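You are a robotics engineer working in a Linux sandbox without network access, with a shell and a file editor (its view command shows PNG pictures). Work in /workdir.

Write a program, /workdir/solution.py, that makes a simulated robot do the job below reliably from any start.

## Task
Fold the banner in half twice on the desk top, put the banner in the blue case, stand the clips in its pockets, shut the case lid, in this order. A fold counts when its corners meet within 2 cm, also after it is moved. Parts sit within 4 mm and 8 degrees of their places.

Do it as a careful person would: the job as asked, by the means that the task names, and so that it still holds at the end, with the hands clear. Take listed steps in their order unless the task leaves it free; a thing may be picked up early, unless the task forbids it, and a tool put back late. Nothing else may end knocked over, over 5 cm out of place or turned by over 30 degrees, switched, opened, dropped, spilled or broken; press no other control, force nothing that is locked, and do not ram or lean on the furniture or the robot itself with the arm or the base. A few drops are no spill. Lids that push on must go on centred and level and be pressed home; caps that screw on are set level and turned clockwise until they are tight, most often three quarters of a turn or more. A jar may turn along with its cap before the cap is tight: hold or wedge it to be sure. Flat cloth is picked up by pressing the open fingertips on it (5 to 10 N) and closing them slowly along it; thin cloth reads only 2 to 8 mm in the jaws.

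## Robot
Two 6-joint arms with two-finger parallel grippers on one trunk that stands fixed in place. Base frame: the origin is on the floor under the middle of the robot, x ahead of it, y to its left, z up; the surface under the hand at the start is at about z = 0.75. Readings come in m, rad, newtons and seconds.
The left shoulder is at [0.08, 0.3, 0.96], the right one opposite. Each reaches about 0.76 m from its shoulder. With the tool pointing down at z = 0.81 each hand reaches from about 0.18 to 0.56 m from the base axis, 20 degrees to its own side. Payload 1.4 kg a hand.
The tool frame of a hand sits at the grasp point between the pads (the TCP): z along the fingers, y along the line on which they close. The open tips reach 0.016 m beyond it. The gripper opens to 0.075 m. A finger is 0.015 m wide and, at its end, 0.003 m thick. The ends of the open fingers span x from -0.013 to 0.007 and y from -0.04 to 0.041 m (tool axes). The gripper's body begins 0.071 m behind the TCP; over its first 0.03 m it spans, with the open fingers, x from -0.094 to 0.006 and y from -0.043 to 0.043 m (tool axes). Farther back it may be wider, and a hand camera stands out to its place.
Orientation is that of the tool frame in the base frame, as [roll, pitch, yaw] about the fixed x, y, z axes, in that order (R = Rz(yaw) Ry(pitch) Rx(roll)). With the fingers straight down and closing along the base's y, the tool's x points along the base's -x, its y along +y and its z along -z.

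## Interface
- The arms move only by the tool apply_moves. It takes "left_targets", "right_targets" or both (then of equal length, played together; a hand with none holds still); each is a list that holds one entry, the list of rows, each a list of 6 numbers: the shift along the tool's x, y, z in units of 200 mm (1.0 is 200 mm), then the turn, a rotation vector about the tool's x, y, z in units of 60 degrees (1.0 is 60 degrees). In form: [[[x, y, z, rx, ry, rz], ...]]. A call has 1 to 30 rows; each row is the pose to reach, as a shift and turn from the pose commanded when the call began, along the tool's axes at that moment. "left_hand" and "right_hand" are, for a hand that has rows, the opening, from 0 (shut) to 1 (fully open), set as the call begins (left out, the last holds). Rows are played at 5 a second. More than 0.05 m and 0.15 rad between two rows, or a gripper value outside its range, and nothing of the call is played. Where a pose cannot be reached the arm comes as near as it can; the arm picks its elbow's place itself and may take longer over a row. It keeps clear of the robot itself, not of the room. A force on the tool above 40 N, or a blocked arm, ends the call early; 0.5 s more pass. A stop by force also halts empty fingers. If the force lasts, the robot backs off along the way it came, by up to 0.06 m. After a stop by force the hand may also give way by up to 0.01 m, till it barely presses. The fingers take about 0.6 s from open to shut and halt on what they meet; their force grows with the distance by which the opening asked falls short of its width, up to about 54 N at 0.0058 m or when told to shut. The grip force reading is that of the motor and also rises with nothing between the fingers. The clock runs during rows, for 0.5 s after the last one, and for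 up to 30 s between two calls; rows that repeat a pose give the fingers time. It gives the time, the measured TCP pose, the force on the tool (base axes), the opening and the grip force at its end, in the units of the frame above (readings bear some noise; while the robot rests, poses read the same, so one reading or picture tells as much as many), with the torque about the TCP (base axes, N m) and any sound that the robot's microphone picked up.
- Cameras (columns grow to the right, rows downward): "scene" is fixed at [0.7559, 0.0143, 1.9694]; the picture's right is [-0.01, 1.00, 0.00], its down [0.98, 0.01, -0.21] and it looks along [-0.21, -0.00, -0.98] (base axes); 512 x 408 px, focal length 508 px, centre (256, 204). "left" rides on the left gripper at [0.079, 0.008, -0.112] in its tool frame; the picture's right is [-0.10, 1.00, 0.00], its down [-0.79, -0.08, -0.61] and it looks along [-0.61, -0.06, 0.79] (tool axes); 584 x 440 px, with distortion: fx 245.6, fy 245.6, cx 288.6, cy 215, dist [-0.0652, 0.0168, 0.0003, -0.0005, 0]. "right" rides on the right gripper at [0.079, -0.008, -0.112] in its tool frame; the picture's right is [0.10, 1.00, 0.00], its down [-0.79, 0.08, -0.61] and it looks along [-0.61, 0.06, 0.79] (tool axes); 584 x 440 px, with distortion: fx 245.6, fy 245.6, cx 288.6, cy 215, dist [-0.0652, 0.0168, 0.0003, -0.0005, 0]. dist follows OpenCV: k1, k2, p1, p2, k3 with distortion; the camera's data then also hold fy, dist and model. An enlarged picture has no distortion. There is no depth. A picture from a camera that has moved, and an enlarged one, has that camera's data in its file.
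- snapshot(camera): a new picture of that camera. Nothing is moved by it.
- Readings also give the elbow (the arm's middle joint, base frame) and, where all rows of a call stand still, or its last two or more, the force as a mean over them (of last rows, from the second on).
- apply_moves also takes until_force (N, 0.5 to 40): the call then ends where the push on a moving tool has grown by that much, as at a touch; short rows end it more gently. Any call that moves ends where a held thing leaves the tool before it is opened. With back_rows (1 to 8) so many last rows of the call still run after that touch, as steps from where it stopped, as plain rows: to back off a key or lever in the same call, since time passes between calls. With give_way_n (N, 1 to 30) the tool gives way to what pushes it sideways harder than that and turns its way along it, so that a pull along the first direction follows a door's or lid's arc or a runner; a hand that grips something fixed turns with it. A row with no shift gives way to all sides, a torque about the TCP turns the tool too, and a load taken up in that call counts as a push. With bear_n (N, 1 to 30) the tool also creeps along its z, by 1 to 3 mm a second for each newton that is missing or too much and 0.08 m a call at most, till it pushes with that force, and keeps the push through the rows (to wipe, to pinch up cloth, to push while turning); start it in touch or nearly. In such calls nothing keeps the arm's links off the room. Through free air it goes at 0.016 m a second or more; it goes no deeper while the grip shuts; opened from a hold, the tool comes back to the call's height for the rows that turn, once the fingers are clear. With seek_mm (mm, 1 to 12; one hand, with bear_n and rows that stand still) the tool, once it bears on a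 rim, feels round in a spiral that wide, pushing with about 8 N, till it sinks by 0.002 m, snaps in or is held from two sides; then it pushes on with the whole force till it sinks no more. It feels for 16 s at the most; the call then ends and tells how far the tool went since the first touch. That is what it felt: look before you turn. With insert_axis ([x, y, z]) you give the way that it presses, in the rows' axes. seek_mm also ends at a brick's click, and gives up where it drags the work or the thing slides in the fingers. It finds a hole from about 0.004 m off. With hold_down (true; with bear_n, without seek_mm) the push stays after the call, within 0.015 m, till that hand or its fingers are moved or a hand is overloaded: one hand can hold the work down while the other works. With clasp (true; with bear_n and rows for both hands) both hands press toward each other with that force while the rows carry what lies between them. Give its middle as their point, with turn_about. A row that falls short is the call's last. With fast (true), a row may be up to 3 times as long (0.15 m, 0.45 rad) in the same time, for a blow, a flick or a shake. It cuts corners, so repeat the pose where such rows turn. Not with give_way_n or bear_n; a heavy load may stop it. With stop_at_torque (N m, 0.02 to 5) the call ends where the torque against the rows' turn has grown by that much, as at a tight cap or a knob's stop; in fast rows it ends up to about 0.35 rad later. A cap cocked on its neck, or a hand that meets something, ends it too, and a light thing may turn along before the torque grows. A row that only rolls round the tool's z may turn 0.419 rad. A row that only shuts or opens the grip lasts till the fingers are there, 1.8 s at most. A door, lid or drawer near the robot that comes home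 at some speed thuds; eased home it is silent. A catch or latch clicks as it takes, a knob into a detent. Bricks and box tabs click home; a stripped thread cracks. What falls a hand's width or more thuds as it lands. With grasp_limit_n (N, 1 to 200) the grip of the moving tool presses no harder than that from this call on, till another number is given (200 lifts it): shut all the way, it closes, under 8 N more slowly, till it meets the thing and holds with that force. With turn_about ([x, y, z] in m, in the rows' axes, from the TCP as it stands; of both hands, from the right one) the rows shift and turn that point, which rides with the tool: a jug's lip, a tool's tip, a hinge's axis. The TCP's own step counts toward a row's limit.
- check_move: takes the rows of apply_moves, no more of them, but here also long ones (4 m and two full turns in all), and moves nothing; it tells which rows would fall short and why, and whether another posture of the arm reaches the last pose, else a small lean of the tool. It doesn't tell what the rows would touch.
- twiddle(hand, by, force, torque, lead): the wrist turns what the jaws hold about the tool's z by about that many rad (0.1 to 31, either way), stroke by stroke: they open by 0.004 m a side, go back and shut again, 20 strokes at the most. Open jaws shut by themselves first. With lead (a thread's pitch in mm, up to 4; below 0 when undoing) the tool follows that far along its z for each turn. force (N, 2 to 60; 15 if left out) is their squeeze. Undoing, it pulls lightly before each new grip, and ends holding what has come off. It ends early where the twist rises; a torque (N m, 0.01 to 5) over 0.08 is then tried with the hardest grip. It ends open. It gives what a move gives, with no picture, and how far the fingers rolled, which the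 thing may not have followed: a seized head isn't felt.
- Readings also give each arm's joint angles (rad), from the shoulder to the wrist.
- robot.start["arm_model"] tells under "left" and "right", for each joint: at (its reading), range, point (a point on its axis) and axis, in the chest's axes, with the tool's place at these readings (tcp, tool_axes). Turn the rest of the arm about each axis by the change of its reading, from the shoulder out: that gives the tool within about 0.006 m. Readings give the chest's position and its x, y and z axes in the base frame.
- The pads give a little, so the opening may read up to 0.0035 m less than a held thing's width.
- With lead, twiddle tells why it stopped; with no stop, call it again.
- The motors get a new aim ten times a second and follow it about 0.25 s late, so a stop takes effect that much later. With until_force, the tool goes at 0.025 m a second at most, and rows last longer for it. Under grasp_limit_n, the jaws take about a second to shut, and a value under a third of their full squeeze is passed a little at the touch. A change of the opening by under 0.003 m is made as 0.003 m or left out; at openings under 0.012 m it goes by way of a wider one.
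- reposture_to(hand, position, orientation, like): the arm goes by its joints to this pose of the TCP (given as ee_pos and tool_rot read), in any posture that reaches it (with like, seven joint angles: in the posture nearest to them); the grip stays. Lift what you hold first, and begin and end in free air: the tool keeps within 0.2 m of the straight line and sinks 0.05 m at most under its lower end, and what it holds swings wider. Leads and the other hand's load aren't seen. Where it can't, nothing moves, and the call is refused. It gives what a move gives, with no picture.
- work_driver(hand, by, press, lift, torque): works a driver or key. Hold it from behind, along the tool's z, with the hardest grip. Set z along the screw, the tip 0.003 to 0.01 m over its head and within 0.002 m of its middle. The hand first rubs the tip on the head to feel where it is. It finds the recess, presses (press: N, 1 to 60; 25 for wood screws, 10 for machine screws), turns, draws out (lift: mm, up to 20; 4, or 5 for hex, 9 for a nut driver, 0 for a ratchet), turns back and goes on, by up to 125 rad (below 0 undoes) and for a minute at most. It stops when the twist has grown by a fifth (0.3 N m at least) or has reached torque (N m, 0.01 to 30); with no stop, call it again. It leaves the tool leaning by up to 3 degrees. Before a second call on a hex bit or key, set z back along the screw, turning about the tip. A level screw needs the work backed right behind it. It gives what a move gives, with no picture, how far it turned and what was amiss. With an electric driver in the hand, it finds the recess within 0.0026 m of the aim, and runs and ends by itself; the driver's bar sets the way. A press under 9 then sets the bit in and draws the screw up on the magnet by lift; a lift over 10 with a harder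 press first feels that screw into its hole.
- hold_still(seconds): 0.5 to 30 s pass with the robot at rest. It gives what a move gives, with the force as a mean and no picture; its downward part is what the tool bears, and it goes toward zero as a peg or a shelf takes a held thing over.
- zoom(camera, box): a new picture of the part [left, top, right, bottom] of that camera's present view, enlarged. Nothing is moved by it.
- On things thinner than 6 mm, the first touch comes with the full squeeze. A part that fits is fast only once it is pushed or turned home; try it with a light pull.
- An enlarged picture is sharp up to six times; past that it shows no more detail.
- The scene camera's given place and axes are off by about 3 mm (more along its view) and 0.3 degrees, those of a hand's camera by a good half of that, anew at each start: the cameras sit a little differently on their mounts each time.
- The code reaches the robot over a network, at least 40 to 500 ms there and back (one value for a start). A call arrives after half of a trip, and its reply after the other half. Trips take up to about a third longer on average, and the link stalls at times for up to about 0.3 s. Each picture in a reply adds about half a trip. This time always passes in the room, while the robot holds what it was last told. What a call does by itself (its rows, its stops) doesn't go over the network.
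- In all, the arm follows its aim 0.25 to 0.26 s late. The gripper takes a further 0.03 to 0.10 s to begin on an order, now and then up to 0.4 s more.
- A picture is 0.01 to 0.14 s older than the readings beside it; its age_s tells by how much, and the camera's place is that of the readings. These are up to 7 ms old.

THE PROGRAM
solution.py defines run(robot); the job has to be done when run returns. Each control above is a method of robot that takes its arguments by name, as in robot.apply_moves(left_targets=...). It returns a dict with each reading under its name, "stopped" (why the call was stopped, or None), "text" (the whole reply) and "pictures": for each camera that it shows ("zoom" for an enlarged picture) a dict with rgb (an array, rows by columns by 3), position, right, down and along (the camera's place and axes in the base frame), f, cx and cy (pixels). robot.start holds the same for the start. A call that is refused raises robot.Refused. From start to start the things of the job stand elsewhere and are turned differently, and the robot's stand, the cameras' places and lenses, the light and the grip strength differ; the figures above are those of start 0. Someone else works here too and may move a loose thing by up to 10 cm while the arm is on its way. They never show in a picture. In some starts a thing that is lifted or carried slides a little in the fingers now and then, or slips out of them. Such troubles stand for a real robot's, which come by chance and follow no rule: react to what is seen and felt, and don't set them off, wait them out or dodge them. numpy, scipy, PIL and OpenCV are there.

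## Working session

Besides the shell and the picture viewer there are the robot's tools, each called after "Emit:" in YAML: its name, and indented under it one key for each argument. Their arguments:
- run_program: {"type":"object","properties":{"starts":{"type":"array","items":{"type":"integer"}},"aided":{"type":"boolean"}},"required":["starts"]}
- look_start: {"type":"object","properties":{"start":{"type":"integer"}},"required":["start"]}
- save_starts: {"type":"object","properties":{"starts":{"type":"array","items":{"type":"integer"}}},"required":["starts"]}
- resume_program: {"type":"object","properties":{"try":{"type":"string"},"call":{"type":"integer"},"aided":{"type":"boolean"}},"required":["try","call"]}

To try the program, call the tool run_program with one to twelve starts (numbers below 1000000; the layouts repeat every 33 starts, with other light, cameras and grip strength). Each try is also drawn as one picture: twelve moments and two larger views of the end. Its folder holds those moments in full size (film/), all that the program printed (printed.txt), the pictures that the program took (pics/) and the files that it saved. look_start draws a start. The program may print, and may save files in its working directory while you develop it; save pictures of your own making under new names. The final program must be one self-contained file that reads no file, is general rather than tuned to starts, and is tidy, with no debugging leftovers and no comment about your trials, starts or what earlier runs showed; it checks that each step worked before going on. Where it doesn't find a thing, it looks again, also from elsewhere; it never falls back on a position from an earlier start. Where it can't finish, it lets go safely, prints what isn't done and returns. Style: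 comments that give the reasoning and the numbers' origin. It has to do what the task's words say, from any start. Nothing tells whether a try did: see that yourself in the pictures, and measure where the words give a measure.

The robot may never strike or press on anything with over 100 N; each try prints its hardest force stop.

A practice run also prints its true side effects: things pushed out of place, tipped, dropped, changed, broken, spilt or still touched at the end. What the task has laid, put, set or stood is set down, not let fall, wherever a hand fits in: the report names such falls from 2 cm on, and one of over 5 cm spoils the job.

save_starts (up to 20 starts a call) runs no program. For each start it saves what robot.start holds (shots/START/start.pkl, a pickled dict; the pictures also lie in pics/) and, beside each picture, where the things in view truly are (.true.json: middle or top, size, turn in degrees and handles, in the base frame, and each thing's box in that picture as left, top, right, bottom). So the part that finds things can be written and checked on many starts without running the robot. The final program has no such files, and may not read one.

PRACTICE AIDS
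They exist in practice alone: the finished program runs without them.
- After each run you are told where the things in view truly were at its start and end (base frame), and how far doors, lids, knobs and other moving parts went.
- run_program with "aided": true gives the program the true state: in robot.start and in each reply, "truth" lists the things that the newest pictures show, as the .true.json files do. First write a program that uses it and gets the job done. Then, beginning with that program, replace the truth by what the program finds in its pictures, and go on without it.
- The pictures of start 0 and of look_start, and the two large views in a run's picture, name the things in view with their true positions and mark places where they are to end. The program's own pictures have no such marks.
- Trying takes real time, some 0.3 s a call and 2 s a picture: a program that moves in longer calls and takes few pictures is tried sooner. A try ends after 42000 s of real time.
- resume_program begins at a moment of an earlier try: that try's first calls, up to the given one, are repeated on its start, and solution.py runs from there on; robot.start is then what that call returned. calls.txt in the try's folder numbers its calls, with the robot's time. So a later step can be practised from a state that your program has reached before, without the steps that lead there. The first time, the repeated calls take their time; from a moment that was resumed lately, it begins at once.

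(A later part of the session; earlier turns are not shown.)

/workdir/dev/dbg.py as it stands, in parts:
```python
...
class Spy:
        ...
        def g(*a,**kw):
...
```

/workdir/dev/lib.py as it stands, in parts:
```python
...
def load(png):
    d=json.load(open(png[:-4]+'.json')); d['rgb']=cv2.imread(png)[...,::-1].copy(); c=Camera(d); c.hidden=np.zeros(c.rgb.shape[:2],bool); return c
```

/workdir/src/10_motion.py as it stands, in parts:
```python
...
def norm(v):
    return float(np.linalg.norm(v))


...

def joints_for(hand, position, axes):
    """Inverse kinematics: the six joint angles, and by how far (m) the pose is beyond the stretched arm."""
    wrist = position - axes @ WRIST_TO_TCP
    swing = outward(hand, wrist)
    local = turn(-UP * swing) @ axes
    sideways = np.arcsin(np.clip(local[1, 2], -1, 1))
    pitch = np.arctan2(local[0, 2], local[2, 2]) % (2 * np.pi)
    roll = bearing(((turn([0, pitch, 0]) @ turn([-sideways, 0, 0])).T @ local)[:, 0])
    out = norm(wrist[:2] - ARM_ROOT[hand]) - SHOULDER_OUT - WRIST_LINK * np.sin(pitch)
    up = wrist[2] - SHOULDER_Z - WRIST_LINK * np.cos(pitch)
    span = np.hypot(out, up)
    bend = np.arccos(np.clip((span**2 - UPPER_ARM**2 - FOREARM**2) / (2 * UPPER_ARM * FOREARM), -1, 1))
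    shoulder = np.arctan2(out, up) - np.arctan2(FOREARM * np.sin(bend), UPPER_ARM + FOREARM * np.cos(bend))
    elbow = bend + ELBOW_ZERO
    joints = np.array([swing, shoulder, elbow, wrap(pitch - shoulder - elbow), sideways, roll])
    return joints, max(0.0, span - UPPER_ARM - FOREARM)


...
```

View /workdir/v/a.png

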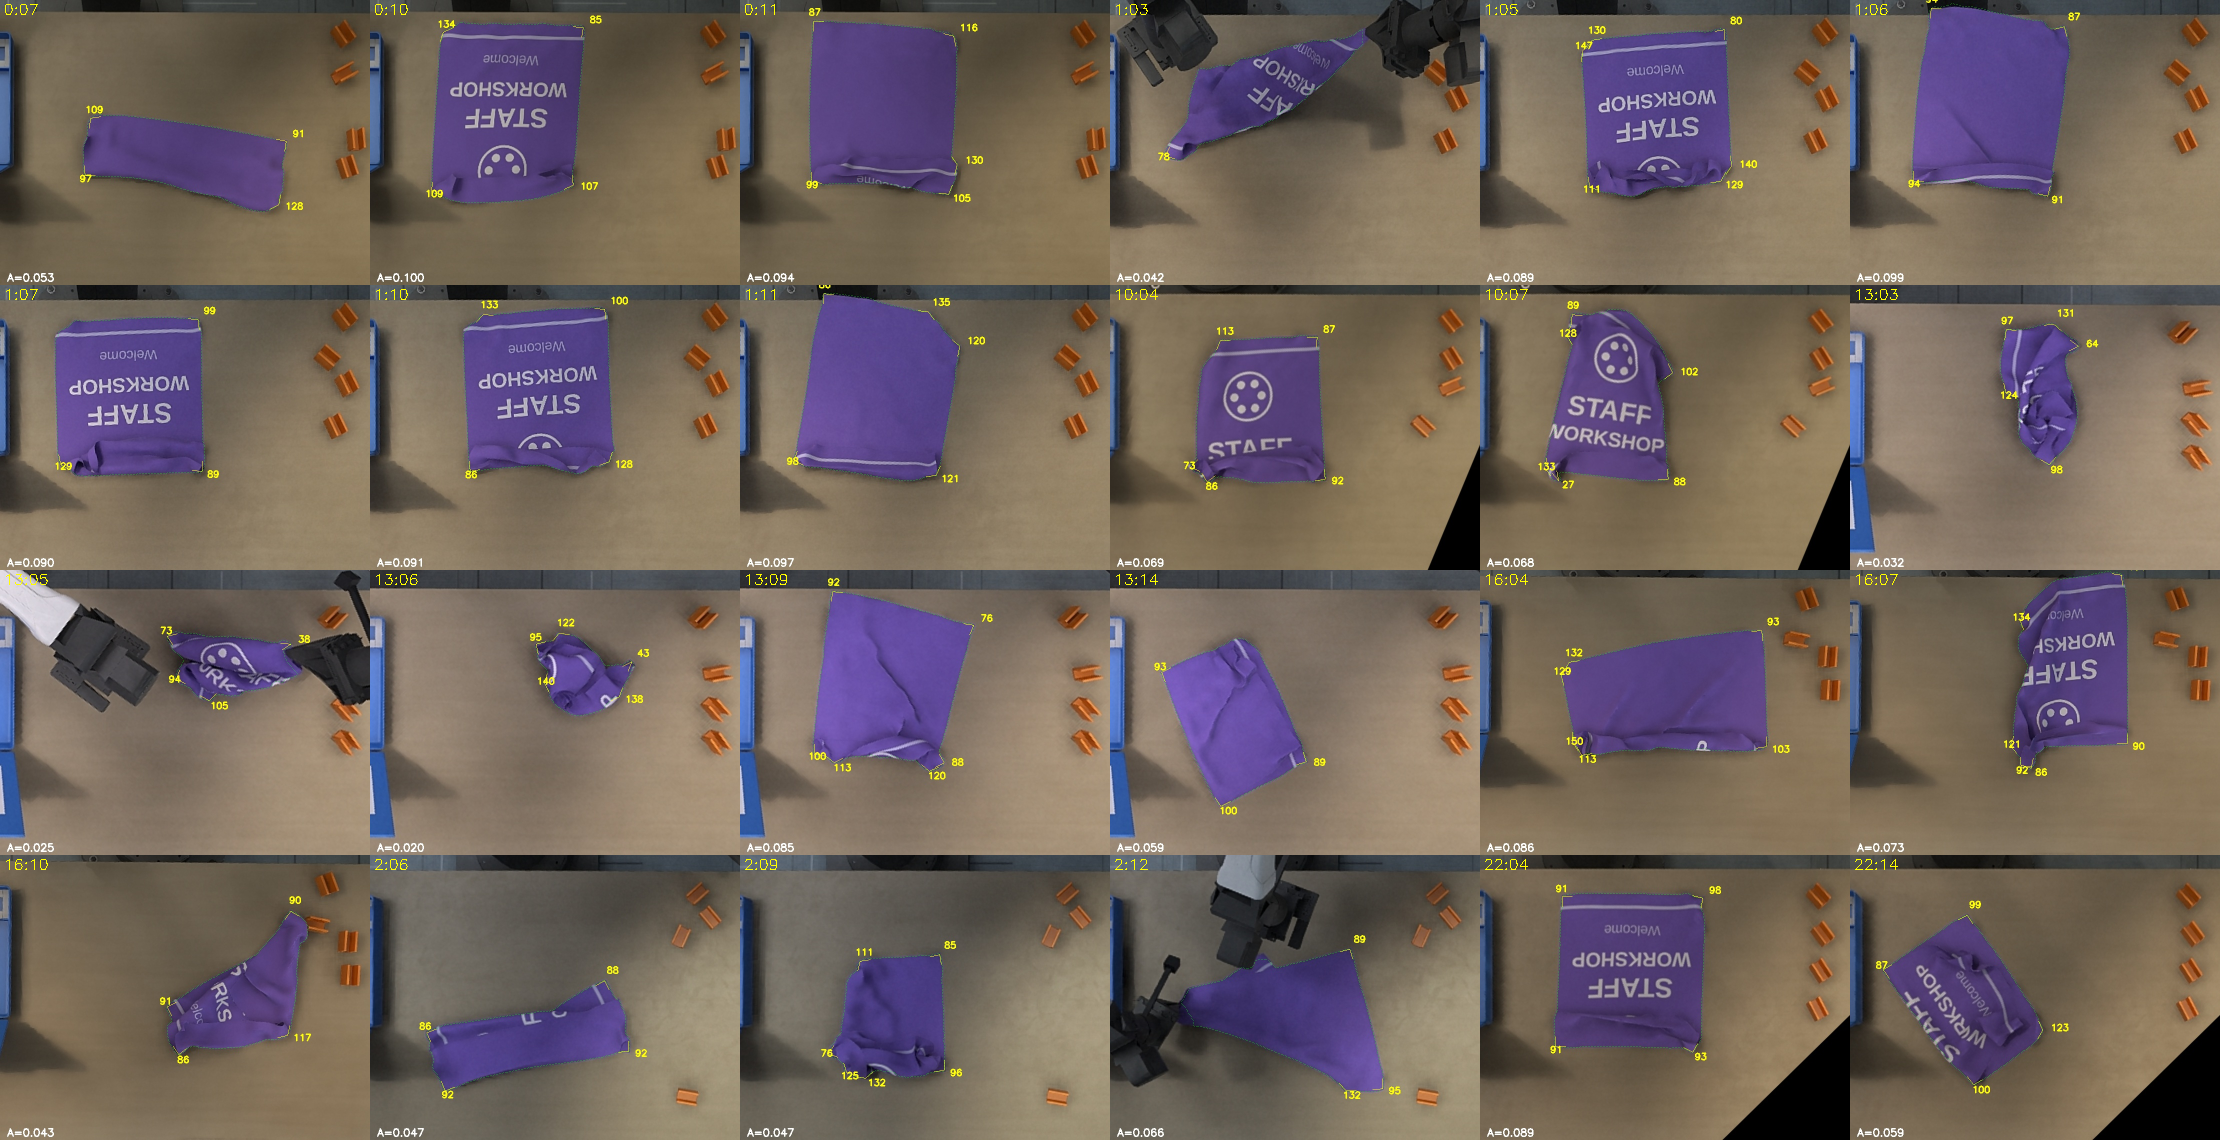

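```bash
cd /workdir; for n in 0 1 10 6 24 4; do echo == $n; grep -E -B1 ' edge ' runs/025_start$n/log.txt | grep -v '^--' | cut -c1-200; done; python3 -c "
import json;print([t for t in json.load(open('shots/1/pics/000_scene.true.json')) if t.get('name')=='banner'] if isinstance(json.load(open('shots/1/pics/000_scene.true.json')),list) else json.load(open('shots/1/pics/000_scene.true.json')))" | cut -c1-1500; which gcc cc g++ clang rustc go; python3 -c "import numba" ; python3 -c "import mujoco"; nproc; pip list 2>/dev/null | head -40
```

```text
== 0
[415.3|3596]   ban  [[280,209,10],[297,-56,1],[572,-50,1],[571,166,10]] 0.82 31 [266,275,216,294]
[415.3|3596] edge [277,208] [278,-79] off -13 bends 12 missing [3,15]
[460.4|4017]   ban  [[552,215,23],[582,-24,8],[267,-71,1],[296,210,1]] 0.78 28 [241,319,282,257]
[460.4|4017] edge [295,219] [268,-70] off -10 bends 8 missing [11,1]
== 1
[145.7|932]   ban  [[279,285,1],[321,12,1],[561,10,12],[549,220,21]] 0.74 27 [276,240,211,278]
[145.7|932] edge [281,279] [302,-8] off -12 bends 4 missing [0,15]
[184.2|1212]   ban  [[568,202,12],[575,-70,5],[231,-42,-10],[275,223,5]] 0.82 27 [272,345,269,294]
[184.2|1212] edge [281,230] [229,-48] off -18 bends 19 missing [5,7]
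[226.0|1617]   ban  [[290,192,1],[321,-76,1],[597,-20,27],[543,199,20]] 0.74 34 [270,283,226,254]
[226.0|1617] edge [285,188] [301,-104] off -8 bends 13 missing [5,18]
[320.0|2587]   ban  [[271,267,1],[315,0,1],[555,2,2],[554,240,20]] 0.75 22 [271,240,239,285]
[320.0|2587] edge [264,261] [289,-28] off -10 bends 10 missing [6,21]
== 10
== 6
[312.9|2527]   ban  [[245,286,1],[249,11,-20],[626,-32,1],[604,219,8]] 0.94 16 [276,380,252,365]
[312.9|2527] edge [239,286] [237,-5] off -9 bends 20 missing [1,11]
[367.7|2977]   ban  [[546,252,1],[570,19,18],[328,-4,1],[418,239,4]] 0.62 31 [235,244,259,129]
[367.7|2977] edge [404,280] [327,0] off -9 bends 20 missing [14,3]
[409.6|3276]   ban  [[347,298,1],[309,18,1],[567,-16,2],[601,220,5]] 0.73 38 [283,260,238,266]
[409.6|3276] edge [338,302] [303,18] off -13 bends 9 missing [5,6]
== 24
[181.2|1007]   ban  [[326,401,1],[359,148,8],[546,105,9],[517,377,11]] 0.59 39 [255,192,274,193]
[181.2|1007] edge [313,382] [354,117] off -31 bends 18 missing [2,8]
== 4
[279.6|2308]   ban  [[665,-84,23],[630,-85,1],[542,168,1],[608,246,1]] 0.32 55 [41,268,102,336]
[279.6|2308] edge [506,167] [605,-95] off -20 bends 27 missing [0,13]
[441.8|3712]   ban  [[619,-124,21],[635,76,16],[344,125,9],[353,-147,16]] 0.77 31 [201,295,272,267]
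[441.8|3712] edge [338,123] [350,-156] off -21 bends 13 missing [1,8]
{'time_s': 0.0, 'things': [{'name': 'banner', 'centre': [0.502, 0.054, 0.767], 'corners': [[0.371, 0.095, 0.752], [0.426, 0.01, 0.758], [0.631, 0.005, 0.751], [0.599, 0.141, 0.752]], 'top_z': 0.815, 'own_corners': [[0.371, 0.095, 0.752], [0.44, 0.039, 0.752], [0.577, 0.075, 0.751], [0.599, 0.141, 0.752]], 'lies_open': 0.26, 'box': [248, 177, 320, 275]}, {'name': 'desk top', 'top': [0.535, 0.01, 0.75], 'size': [0.94, 0.55], 'yaw': -90.0}, {'name': 'banner case', 'top': [0.466, -0.315, 0.754], 'size': [0.248, 0.187], 'yaw': -90.0}, {'name': 'orange banner clip', 'centre': [0.315, 0.32, 0.765], 'size': [0.04, 0.025, 0.03], 'yaw': 0.0, 'tilt': 0, 'foot_top_z': [0.75, 0.78], 'box': [393, 158, 407, 177]}, {'name': 'orange banner clip', 'centre': [0.495, 0.275, 0.765], 'size': [0.04, 0.025, 0.03], 'yaw': 41.0, 'tilt': 0, 'foot_top_z': [0.75, 0.78], 'box': [366, 223, 386, 244]}, {'name': 'orange banner clip', 'centre': [0.507, 0.459, 0.765], 'size': [0.04, 0.025, 0.03], 'yaw': 25.0, 'tilt': 0, 'foot_top_z': [0.75, 0.78], 'box': [442, 239, 461, 260]}, {'name': 'orange banner clip', 'centre': [0.372, 0.443, 0.765], 'size': [0.04, 0.025, 0.03], 'yaw': -131.0, 'tilt': 0, 'foot_top_z': [0.75, 0.78], 'box': [447, 190, 458, 207]}, {'name': 'case lid', 'centre': [0.601, -0.315, 0.924], 'handles': [[0.636, -0.315, 1.056]], 'moves': 'turns', 'axis': [0.0, 1.0, 0.0], 'pivot': [0.566, -0.315, 0.796], 'now': 105.0, 'shut_open': [0.0, 105.0], 'box': [26, 214, 183, 236]}, {'name': 'blue case', 'cen
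2which: no gcc in (/usr/local/sbin:/usr/local/bin:/usr/sbin:/usr/bin:/sbin:/bin)
which: no cc in (/usr/local/sbin:/usr/local/bin:/usr/sbin:/usr/bin:/sbin:/bin)
which: no g++ in (/usr/local/sbin:/usr/local/bin:/usr/sbin:/usr/bin:/sbin:/bin)
which: no clang in (/usr/local/sbin:/usr/local/bin:/usr/sbin:/usr/bin:/sbin:/bin)
which: no rustc in (/usr/local/sbin:/usr/local/bin:/usr/sbin:/usr/bin:/sbin:/bin)
which: no go in (/usr/local/sbin:/usr/local/bin:/usr/sbin:/usr/bin:/sbin:/bin)
Traceback (most recent call last):
  File "<string>", line 1, in <module>
    import numba
ModuleNotFoundError: No module named 'numba'
```

```bash
cd /workdir; ls runs/025_start1/pics | tr '\n' ' ' | cut -c1-2500; echo; ls runs/025_start13/pics | tr '\n' ' ' | cut -c1-2800
```

```text
000_left.json 000_left.png 000_right.json 000_right.png 000_scene.json 000_scene.png 002_scene.json 002_scene.png 003_zoom.json 003_zoom.png 004_zoom.json 004_zoom.png 006_right.json 006_right.png 008_right.json 008_right.png 011_right.json 011_right.png 015_left.json 015_left.png 017_left.json 017_left.png 019_left.json 019_left.png 022_zoom.json 022_zoom.png 023_zoom.json 023_zoom.png 025_left.json 025_left.png 036_zoom.json 036_zoom.png 037_zoom.json 037_zoom.png 039_left.json 039_left.png 051_zoom.json 051_zoom.png 052_zoom.json 052_zoom.png 053_zoom.json 053_zoom.png 063_left.json 063_left.png 067_scene.json 067_scene.png 071_right.json 071_right.png 072_zoom.json 072_zoom.png 081_right.json 081_right.png 092_scene.json 092_scene.png 097_scene.json 097_scene.png 104_left.json 104_left.png 114_left.json 114_left.png 121_scene.json 121_scene.png 126_scene.json 126_scene.png 133_zoom.json 133_zoom.png 142_left.json 142_left.png 144_right.json 144_right.png 150_scene.json 150_scene.png 154_scene.json 154_scene.png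 161_zoom.json 161_zoom.png 170_left.json 170_left.png 171_right.json 171_right.png 179_scene.json 179_scene.png 183_scene.json 183_scene.png 190_zoom.json 190_zoom.png 198_left.json 198_left.png 202_scene.json 202_scene.png 205_right.json 205_right.png 214_right.json 214_right.png 223_scene.json 223_scene.png 227_scene.json 227_scene.png 233_left.json 233_left.png 242_left.json 242_left.png 248_scene.json 248_scene.png 252_scene.json 252_scene.png 258_zoom.json 258_zoom.png 267_left.json 267_left.png 268_right.json 268_right.png 274_scene.json 274_scene.png 278_scene.json 278_scene.png 284_zoom.json 284_zoom.png 

000_left.json 000_left.png 000_right.json 000_right.png 000_scene.json 000_scene.png 002_scene.json 002_scene.png 003_zoom.json 003_zoom.png 004_zoom.json 004_zoom.png 006_right.json 006_right.png 009_right.json 009_right.png 011_right.json 011_right.png 015_left.json 015_left.png 018_left.json 018_left.png 020_left.json 020_left.png 023_zoom.json 023_zoom.png 024_zoom.json 024_zoom.png 026_left.json 026_left.png 038_zoom.json 038_zoom.png 039_zoom.json 039_zoom.png 041_left.json 041_left.png 053_zoom.json 053_zoom.png 054_zoom.json 054_zoom.png 055_zoom.json 055_zoom.png 065_left.json 065_left.png 069_scene.json 069_scene.png 073_right.json 073_right.png 079_zoom.json 079_zoom.png 080_zoom.json 080_zoom.png 081_zoom.json 081_zoom.png 091_left.json 091_left.png 095_scene.json 095_scene.png 099_right.json 099_right.png 100_zoom.json 100_zoom.png 106_zoom.json 106_zoom.png 107_zoom.json 107_zoom.png 108_zoom.json 108_zoom.png 118_left.json 118_left.png 122_scene.json 122_scene.png 125_right.json 125_right.png 134_right.json 134_right.png 142_scene.json 142_scene.png 146_scene.json 146_scene.png 153_left.json 153_left.png 161_left.json 161_left.png 171_left.json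 171_left.png 178_scene.json 178_scene.png 182_scene.json 182_scene.png 189_zoom.json 189_zoom.png 192_left.json 192_left.png 193_right.json 193_right.png 200_left.json 200_left.png 201_right.json 201_right.png 205_scene.json 205_scene.png 207_left.json 207_left.png 208_right.json 208_right.png 212_left.json 212_left.png 213_right.json 213_right.png 218_left.json 218_left.png 219_right.json 219_right.png 223_zoom.json 223_zoom.png 226_left.json 226_left.png 227_right.json 227_right.png 235_left.json 235_left.png 236_right.json 236_right.png 239_right.json 239_right.png 247_right.json 247_right.png 250_scene.json 250_scene.png 252_left.json 252_left.png 253_right.json 253_right.png 255_left.json 255_left.png 256_right.json 256_right.png 258_left.json 258_left.png 259_right.json 259_right.png 262_scene.json 262_scene.png 264_left.json 264_left.png 265_right.json 265_right.png 267_left.json 267_left.png 268_right.json 268_right.png 270_left.json 270_left.png 271_right.json 271_right.png 274_scene.json 274_scene.png 276_left.json 276_left.png 277_right.json 277_right.png 279_left.json 279_left.png 280_right.json 280_right.png 282_left.json 282_left.png 283_right.json 283_right.png 
```

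```bash
cd /workdir; python3 dev/ps.py 025_start13 4 584 192 193 200 201 207 208 212 213 218 219 223 226
```

```text
12
```

View /workdir/v/a.png

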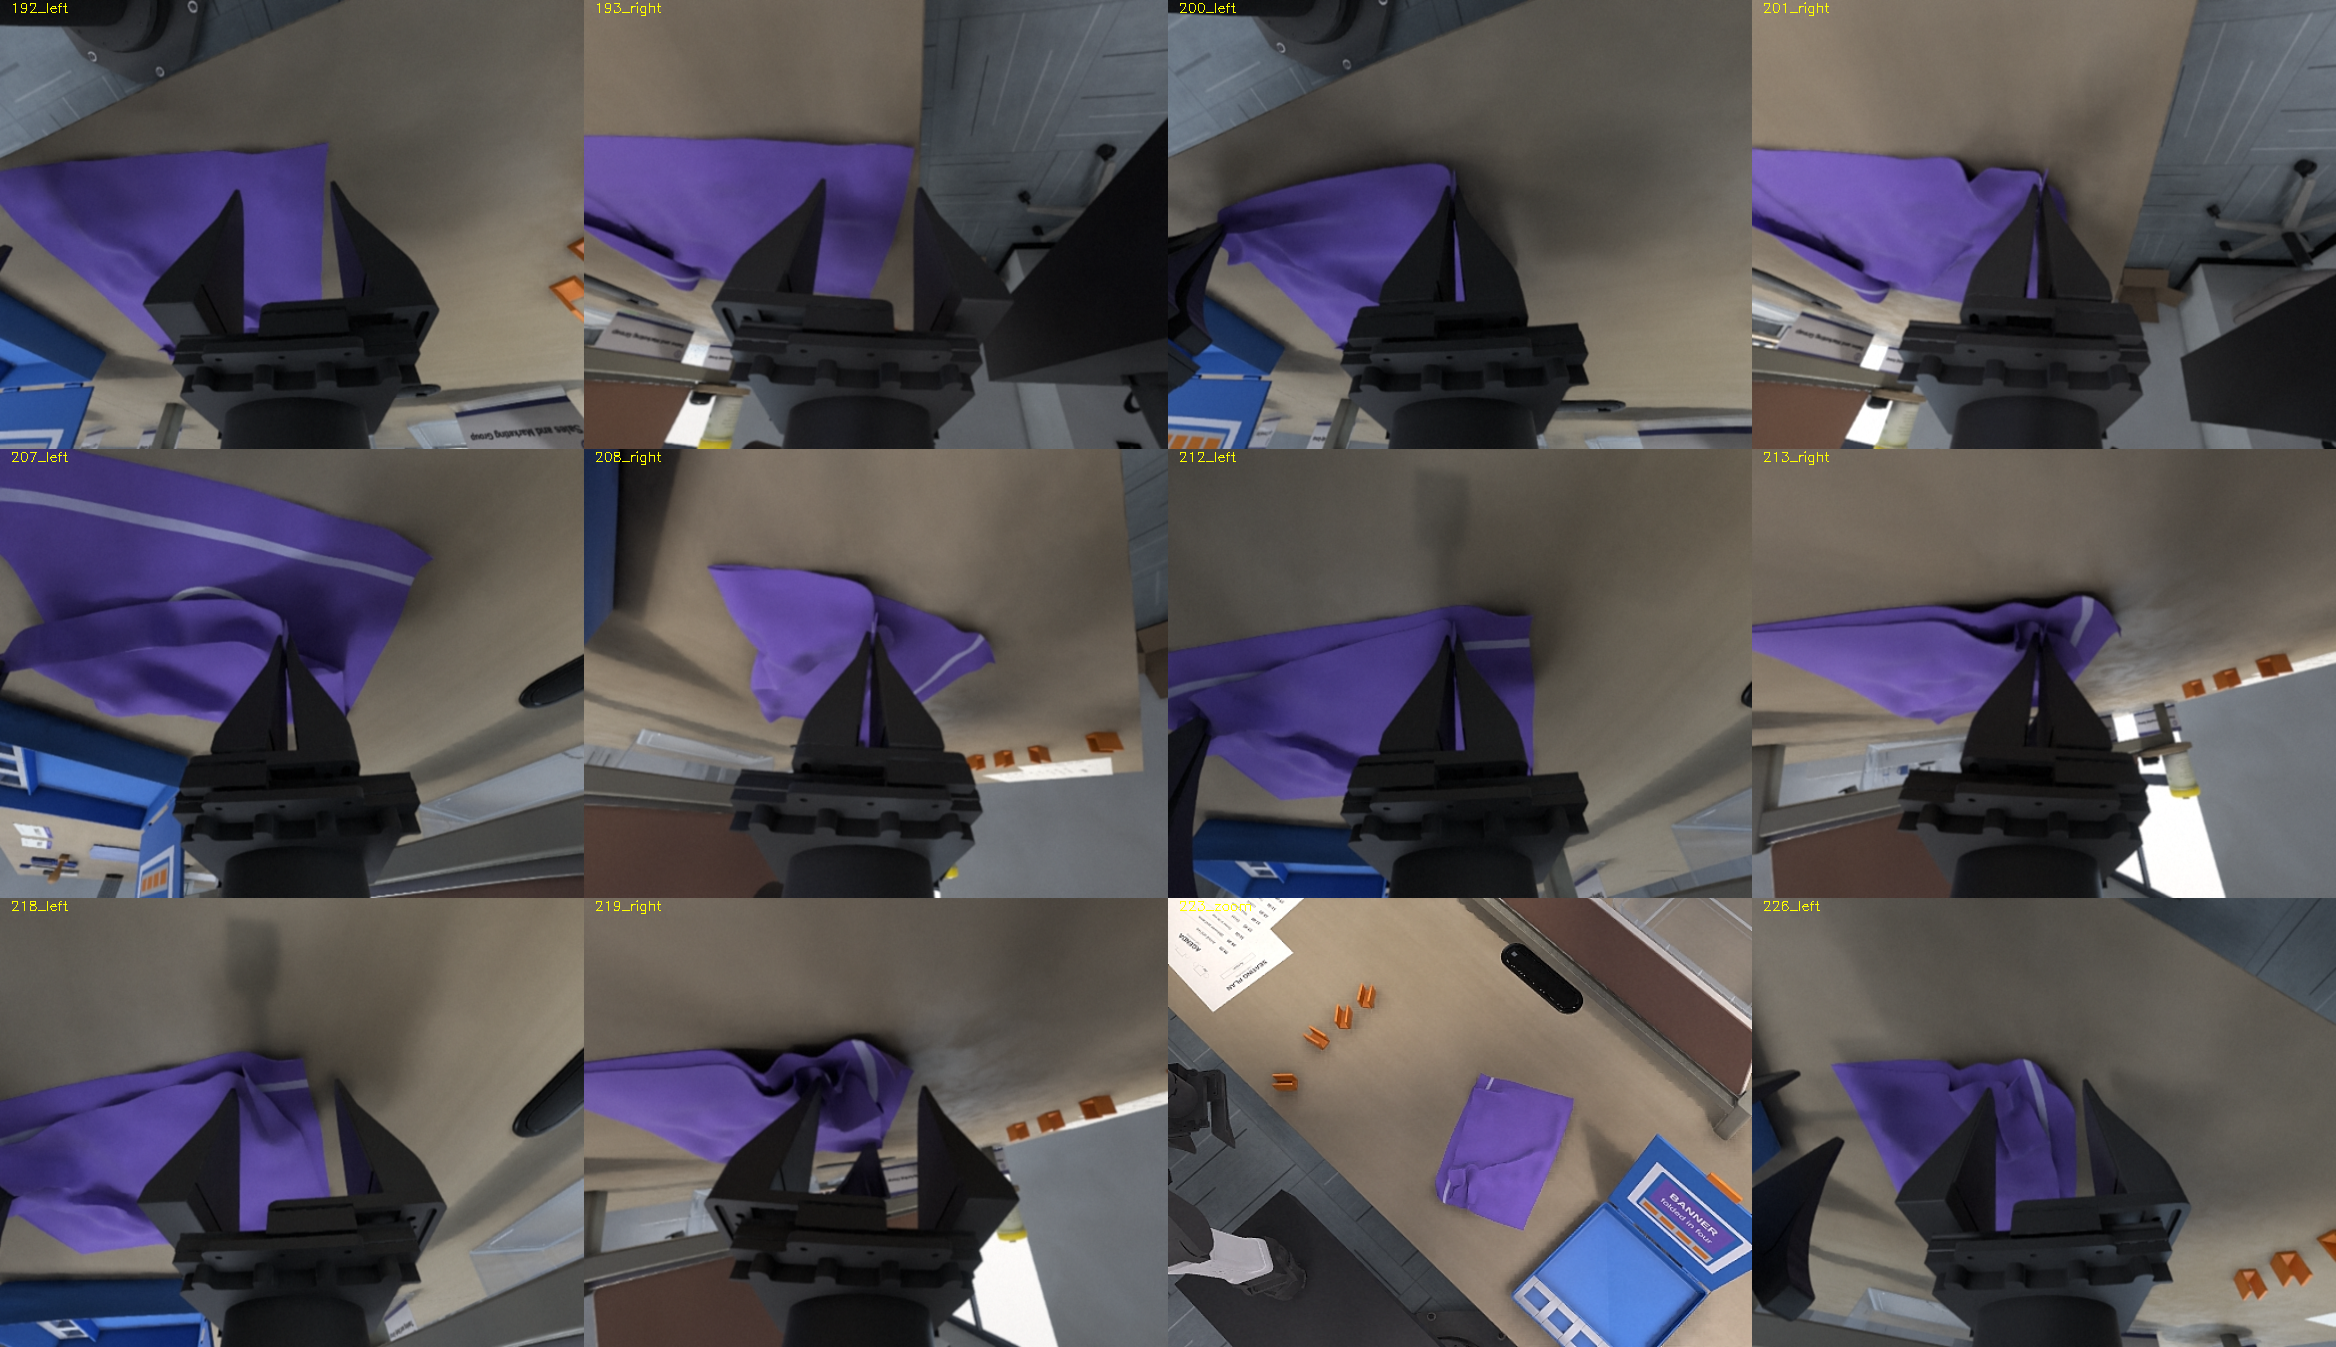

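```bash
cd /workdir; for n in 0 1 10 6 13 22 24 4; do echo == $n; grep -E 'shaken| edge |ROUND' runs/025_start$n/log.txt | grep -B1 ' edge ' | grep -v -E '^--|ROUND' | cut -c1-200; done; python3 - <<'P'
import json,glob,numpy as np
for n in range(33):
    t=[t for t in json.load(open(f'/workdir/shots/{n}/pics/000_scene.true.json'))['things'] if t['name']=='banner'][0]
    C=np.array(t['own_corners']); print(n,t['lies_open'],round(t['top_z']-.75,3),np.round((C[:,2]-.75)*1000).astype(int),[int(1000*np.linalg.norm(C[i]-C[(i+1)%4])) for i in range(4)],end=' | ' if n%2==0 else '\n')
P
```

```text
== 0
[401.2|3478]    shaken [[-4,3,-39],[2,-22,-39],[-2,-21,-3],[0,-1,-1]] [259,370,199,384]
[415.3|3596] edge [277,208] [278,-79] off -13 bends 12 missing [3,15]
[447.1|3908]    shaken [[0,1,1],[2,-23,-4],[3,-26,-39],[3,1,-37]] [244,349,267,387]
[460.4|4017] edge [295,219] [268,-70] off -10 bends 8 missing [11,1]
== 1
[133.5|843]    shaken [[-1,3,-38],[5,-24,-33],[1,-24,1],[-1,1,0]] [274,339,251,376]
[145.7|932] edge [281,279] [302,-8] off -12 bends 4 missing [0,15]
[171.6|1128]    shaken [[1,0,0],[0,-25,-2],[1,-23,-40],[1,5,-36]] [248,381,274,362]
[184.2|1212] edge [281,230] [229,-48] off -18 bends 19 missing [5,7]
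[213.5|1510]    shaken [[1,1,-37],[2,-26,-34],[0,-24,1],[-1,1,1]] [274,357,242,374]
[226.0|1617] edge [285,188] [301,-104] off -8 bends 13 missing [5,18]
[307.9|2504]    shaken [[1,4,-37],[7,-23,-36],[2,-23,-1],[0,-1,-3]] [276,356,221,340]
[320.0|2587] edge [264,261] [289,-28] off -10 bends 10 missing [6,21]
== 10
== 6
[299.4|2434]    shaken [[0,5,-39],[2,-21,-39],[3,-23,0],[1,0,-2]] [259,395,239,373]
[312.9|2527] edge [239,286] [237,-5] off -9 bends 20 missing [1,11]
[353.6|2883]    shaken [[-1,1,-4],[0,-21,-2],[2,-22,-35],[4,-1,-28]] [221,333,222,245]
[367.7|2977] edge [404,280] [327,0] off -9 bends 20 missing [14,3]
[396.1|3184]    shaken [[0,8,-33],[4,-18,-38],[1,-20,-2],[4,1,0]] [268,360,213,341]
[409.6|3276] edge [338,302] [303,18] off -13 bends 9 missing [5,6]
== 13
[257.7|1965]    shaken [[0,-15,-39],[-3,5,-33],[2,2,-2],[0,-23,-1]] [210,312,247,392]
[272.5|2112] edge [327,450] [256,171] off -12 bends 7 missing [0,2]
== 22
[184.7|1067]    shaken [[0,4,-36],[4,-24,-38],[3,-25,0],[0,0,-1]] [282,374,246,350]
[197.9|1144] edge [353,331] [351,48] off -18 bends 6 missing [5,5]
== 24
[169.1|936]    shaken [[7,5,-34],[4,-21,-33],[-1,-26,-1],[-2,-1,0]] [269,327,251,354]
[181.2|1007] edge [313,382] [354,117] off -31 bends 18 missing [2,8]
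== 4
[267.3|2215]    shaken [[2,-28,1],[-1,-27,0],[1,-4,-26],[-4,2,-7]] [32,346,212,313]
[279.6|2308] edge [506,167] [605,-95] off -20 bends 27 missing [0,13]
[429.6|3605]    shaken [[-1,-23,-1],[1,-1,0],[0,1,-38],[3,-25,-35]] [224,378,261,344]
[441.8|3712] edge [338,123] [350,-156] off -21 bends 13 missing [1,8]
0 0.28 0.062 [24  1  1  1] [92, 173, 111, 249] | 1 0.26 0.065 [2 2 1 2] [88, 141, 69, 232]
2 0.22 0.08 [16  1  1 55] [93, 133, 139, 107] | 3 0.23 0.084 [10  1  1 46] [80, 158, 146, 110]
4 0.25 0.066 [26  0  1  2] [89, 179, 122, 247] | 5 0.32 0.061 [29  2  1  1] [83, 166, 131, 282]
6 0.29 0.061 [1 2 1 4] [95, 156, 52, 232] | 7 0.29 0.058 [14  2  1  1] [89, 182, 79, 247]
8 0.21 0.092 [18  0  1 43] [91, 177, 173, 99] | 9 0.21 0.067 [18  2 60 59] [79, 122, 73, 119]
10 0.22 0.086 [16  1 13 46] [94, 173, 139, 144] | 11 0.23 0.064 [14  0  1 15] [100, 126, 65, 180]
12 0.26 0.059 [13  2  1 23] [102, 147, 106, 223] | 13 0.23 0.08 [18  1  1 51] [81, 132, 103, 128]
14 0.25 0.057 [ 1  2  1 43] [111, 130, 49, 193] | 15 0.26 0.061 [15  2  1  1] [93, 155, 53, 230]
16 0.3 0.058 [10  2  1 29] [95, 146, 33, 229] | 17 0.32 0.057 [15  2  1  1] [92, 162, 110, 249]
18 0.29 0.055 [ 4  2  1 21] [94, 163, 72, 271] | 19 0.26 0.063 [20  1  1 23] [74, 177, 126, 162]
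20 0.23 0.067 [ 4  2  1 60] [81, 165, 132, 123] | 21 0.27 0.061 [16  1  1  1] [86, 171, 100, 217]
22 0.2 0.084 [14  1  1 46] [84, 152, 157, 86] | 23 0.28 0.059 [15  2  1  1] [87, 142, 55, 234]
24 0.26 0.064 [26  2  1  1] [90, 143, 54, 188] | 25 0.28 0.055 [15  2  1 38] [96, 163, 110, 147]
26 0.21 0.08 [18  1  4 33] [86, 160, 110, 158] | 27 0.27 0.082 [ 9  1  1 39] [104, 168, 110, 162]
28 0.21 0.071 [12  2  1 34] [94, 142, 133, 99] | 29 0.21 0.059 [10  1  7 50] [80, 167, 171, 93]
30 0.28 0.068 [23  2  1 14] [83, 141, 30, 194] | 31 0.27 0.06 [1 2 1 1] [92, 133, 50, 241]
32 0.3 0.064 [ 8  2  1 35] [97, 152, 48, 184] | 
```

```bash
cd /workdir; cat > dev/heaps.py <<'P'
import glob,json,cv2,numpy as np,os
ims=[]
for R in sorted(glob.glob('runs/025_*')):
    n=int(R.split('start')[1])
    t=[t for t in json.load(open(f'shots/{n}/pics/000_scene.true.json'))['things'] if t['name']=='banner'][0]
    fs=sorted(glob.glob(R+'/pics/02*_zoom.png'))
    best=None
    for f in fs[:2]:
        c=json.load(open(f[:-4]+'.json')); 
        if best is None or c['f']>best[1]['f']: best=(f,c)
    f,c=best; im=cv2.imread(f)
    def pr(p):
        d=np.array(p)-c['position']; z=d@c['along']; return np.array([c['cx']+c['f']*(d@c['right'])/z,c['cy']+c['f']*(d@c['down'])/z])
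    m=np.array(t['centre']); g=np.mgrid[-.19:.19:456j,-.15:.15:360j]
    P=np.dstack([g[0]+m[0],g[1]+m[1],np.full(g[0].shape,.76)]); d=P-c['position']; z=d@c['along']
    o=cv2.remap(im,(c['cx']+c['f']*(d@c['right'])/z).astype('f4'),(c['cy']+c['f']*(d@c['down'])/z).astype('f4'),cv2.INTER_CUBIC)
    o=cv2.convertScaleAbs(o,alpha=1.4)
    for i,p in enumerate(t['own_corners']):
        u=(int((p[1]-m[1]+.15)*1200),int((p[0]-m[0]+.19)*1200)); cv2.circle(o,u,3,(0,255,255),-1); cv2.putText(o,f'{i}:{(p[2]-.75)*1000:.0f}',(u[0]+5,u[1]),0,.5,(0,255,0),1)
    cv2.putText(o,str(n),(3,14),0,.5,(0,255,255),1); ims.append(o)
cv2.imwrite('v/a.png',np.vstack([np.hstack(ims[k:k+6]) for k in (0,6)]))
P
python3 dev/heaps.py
```

```text
(no output)
```

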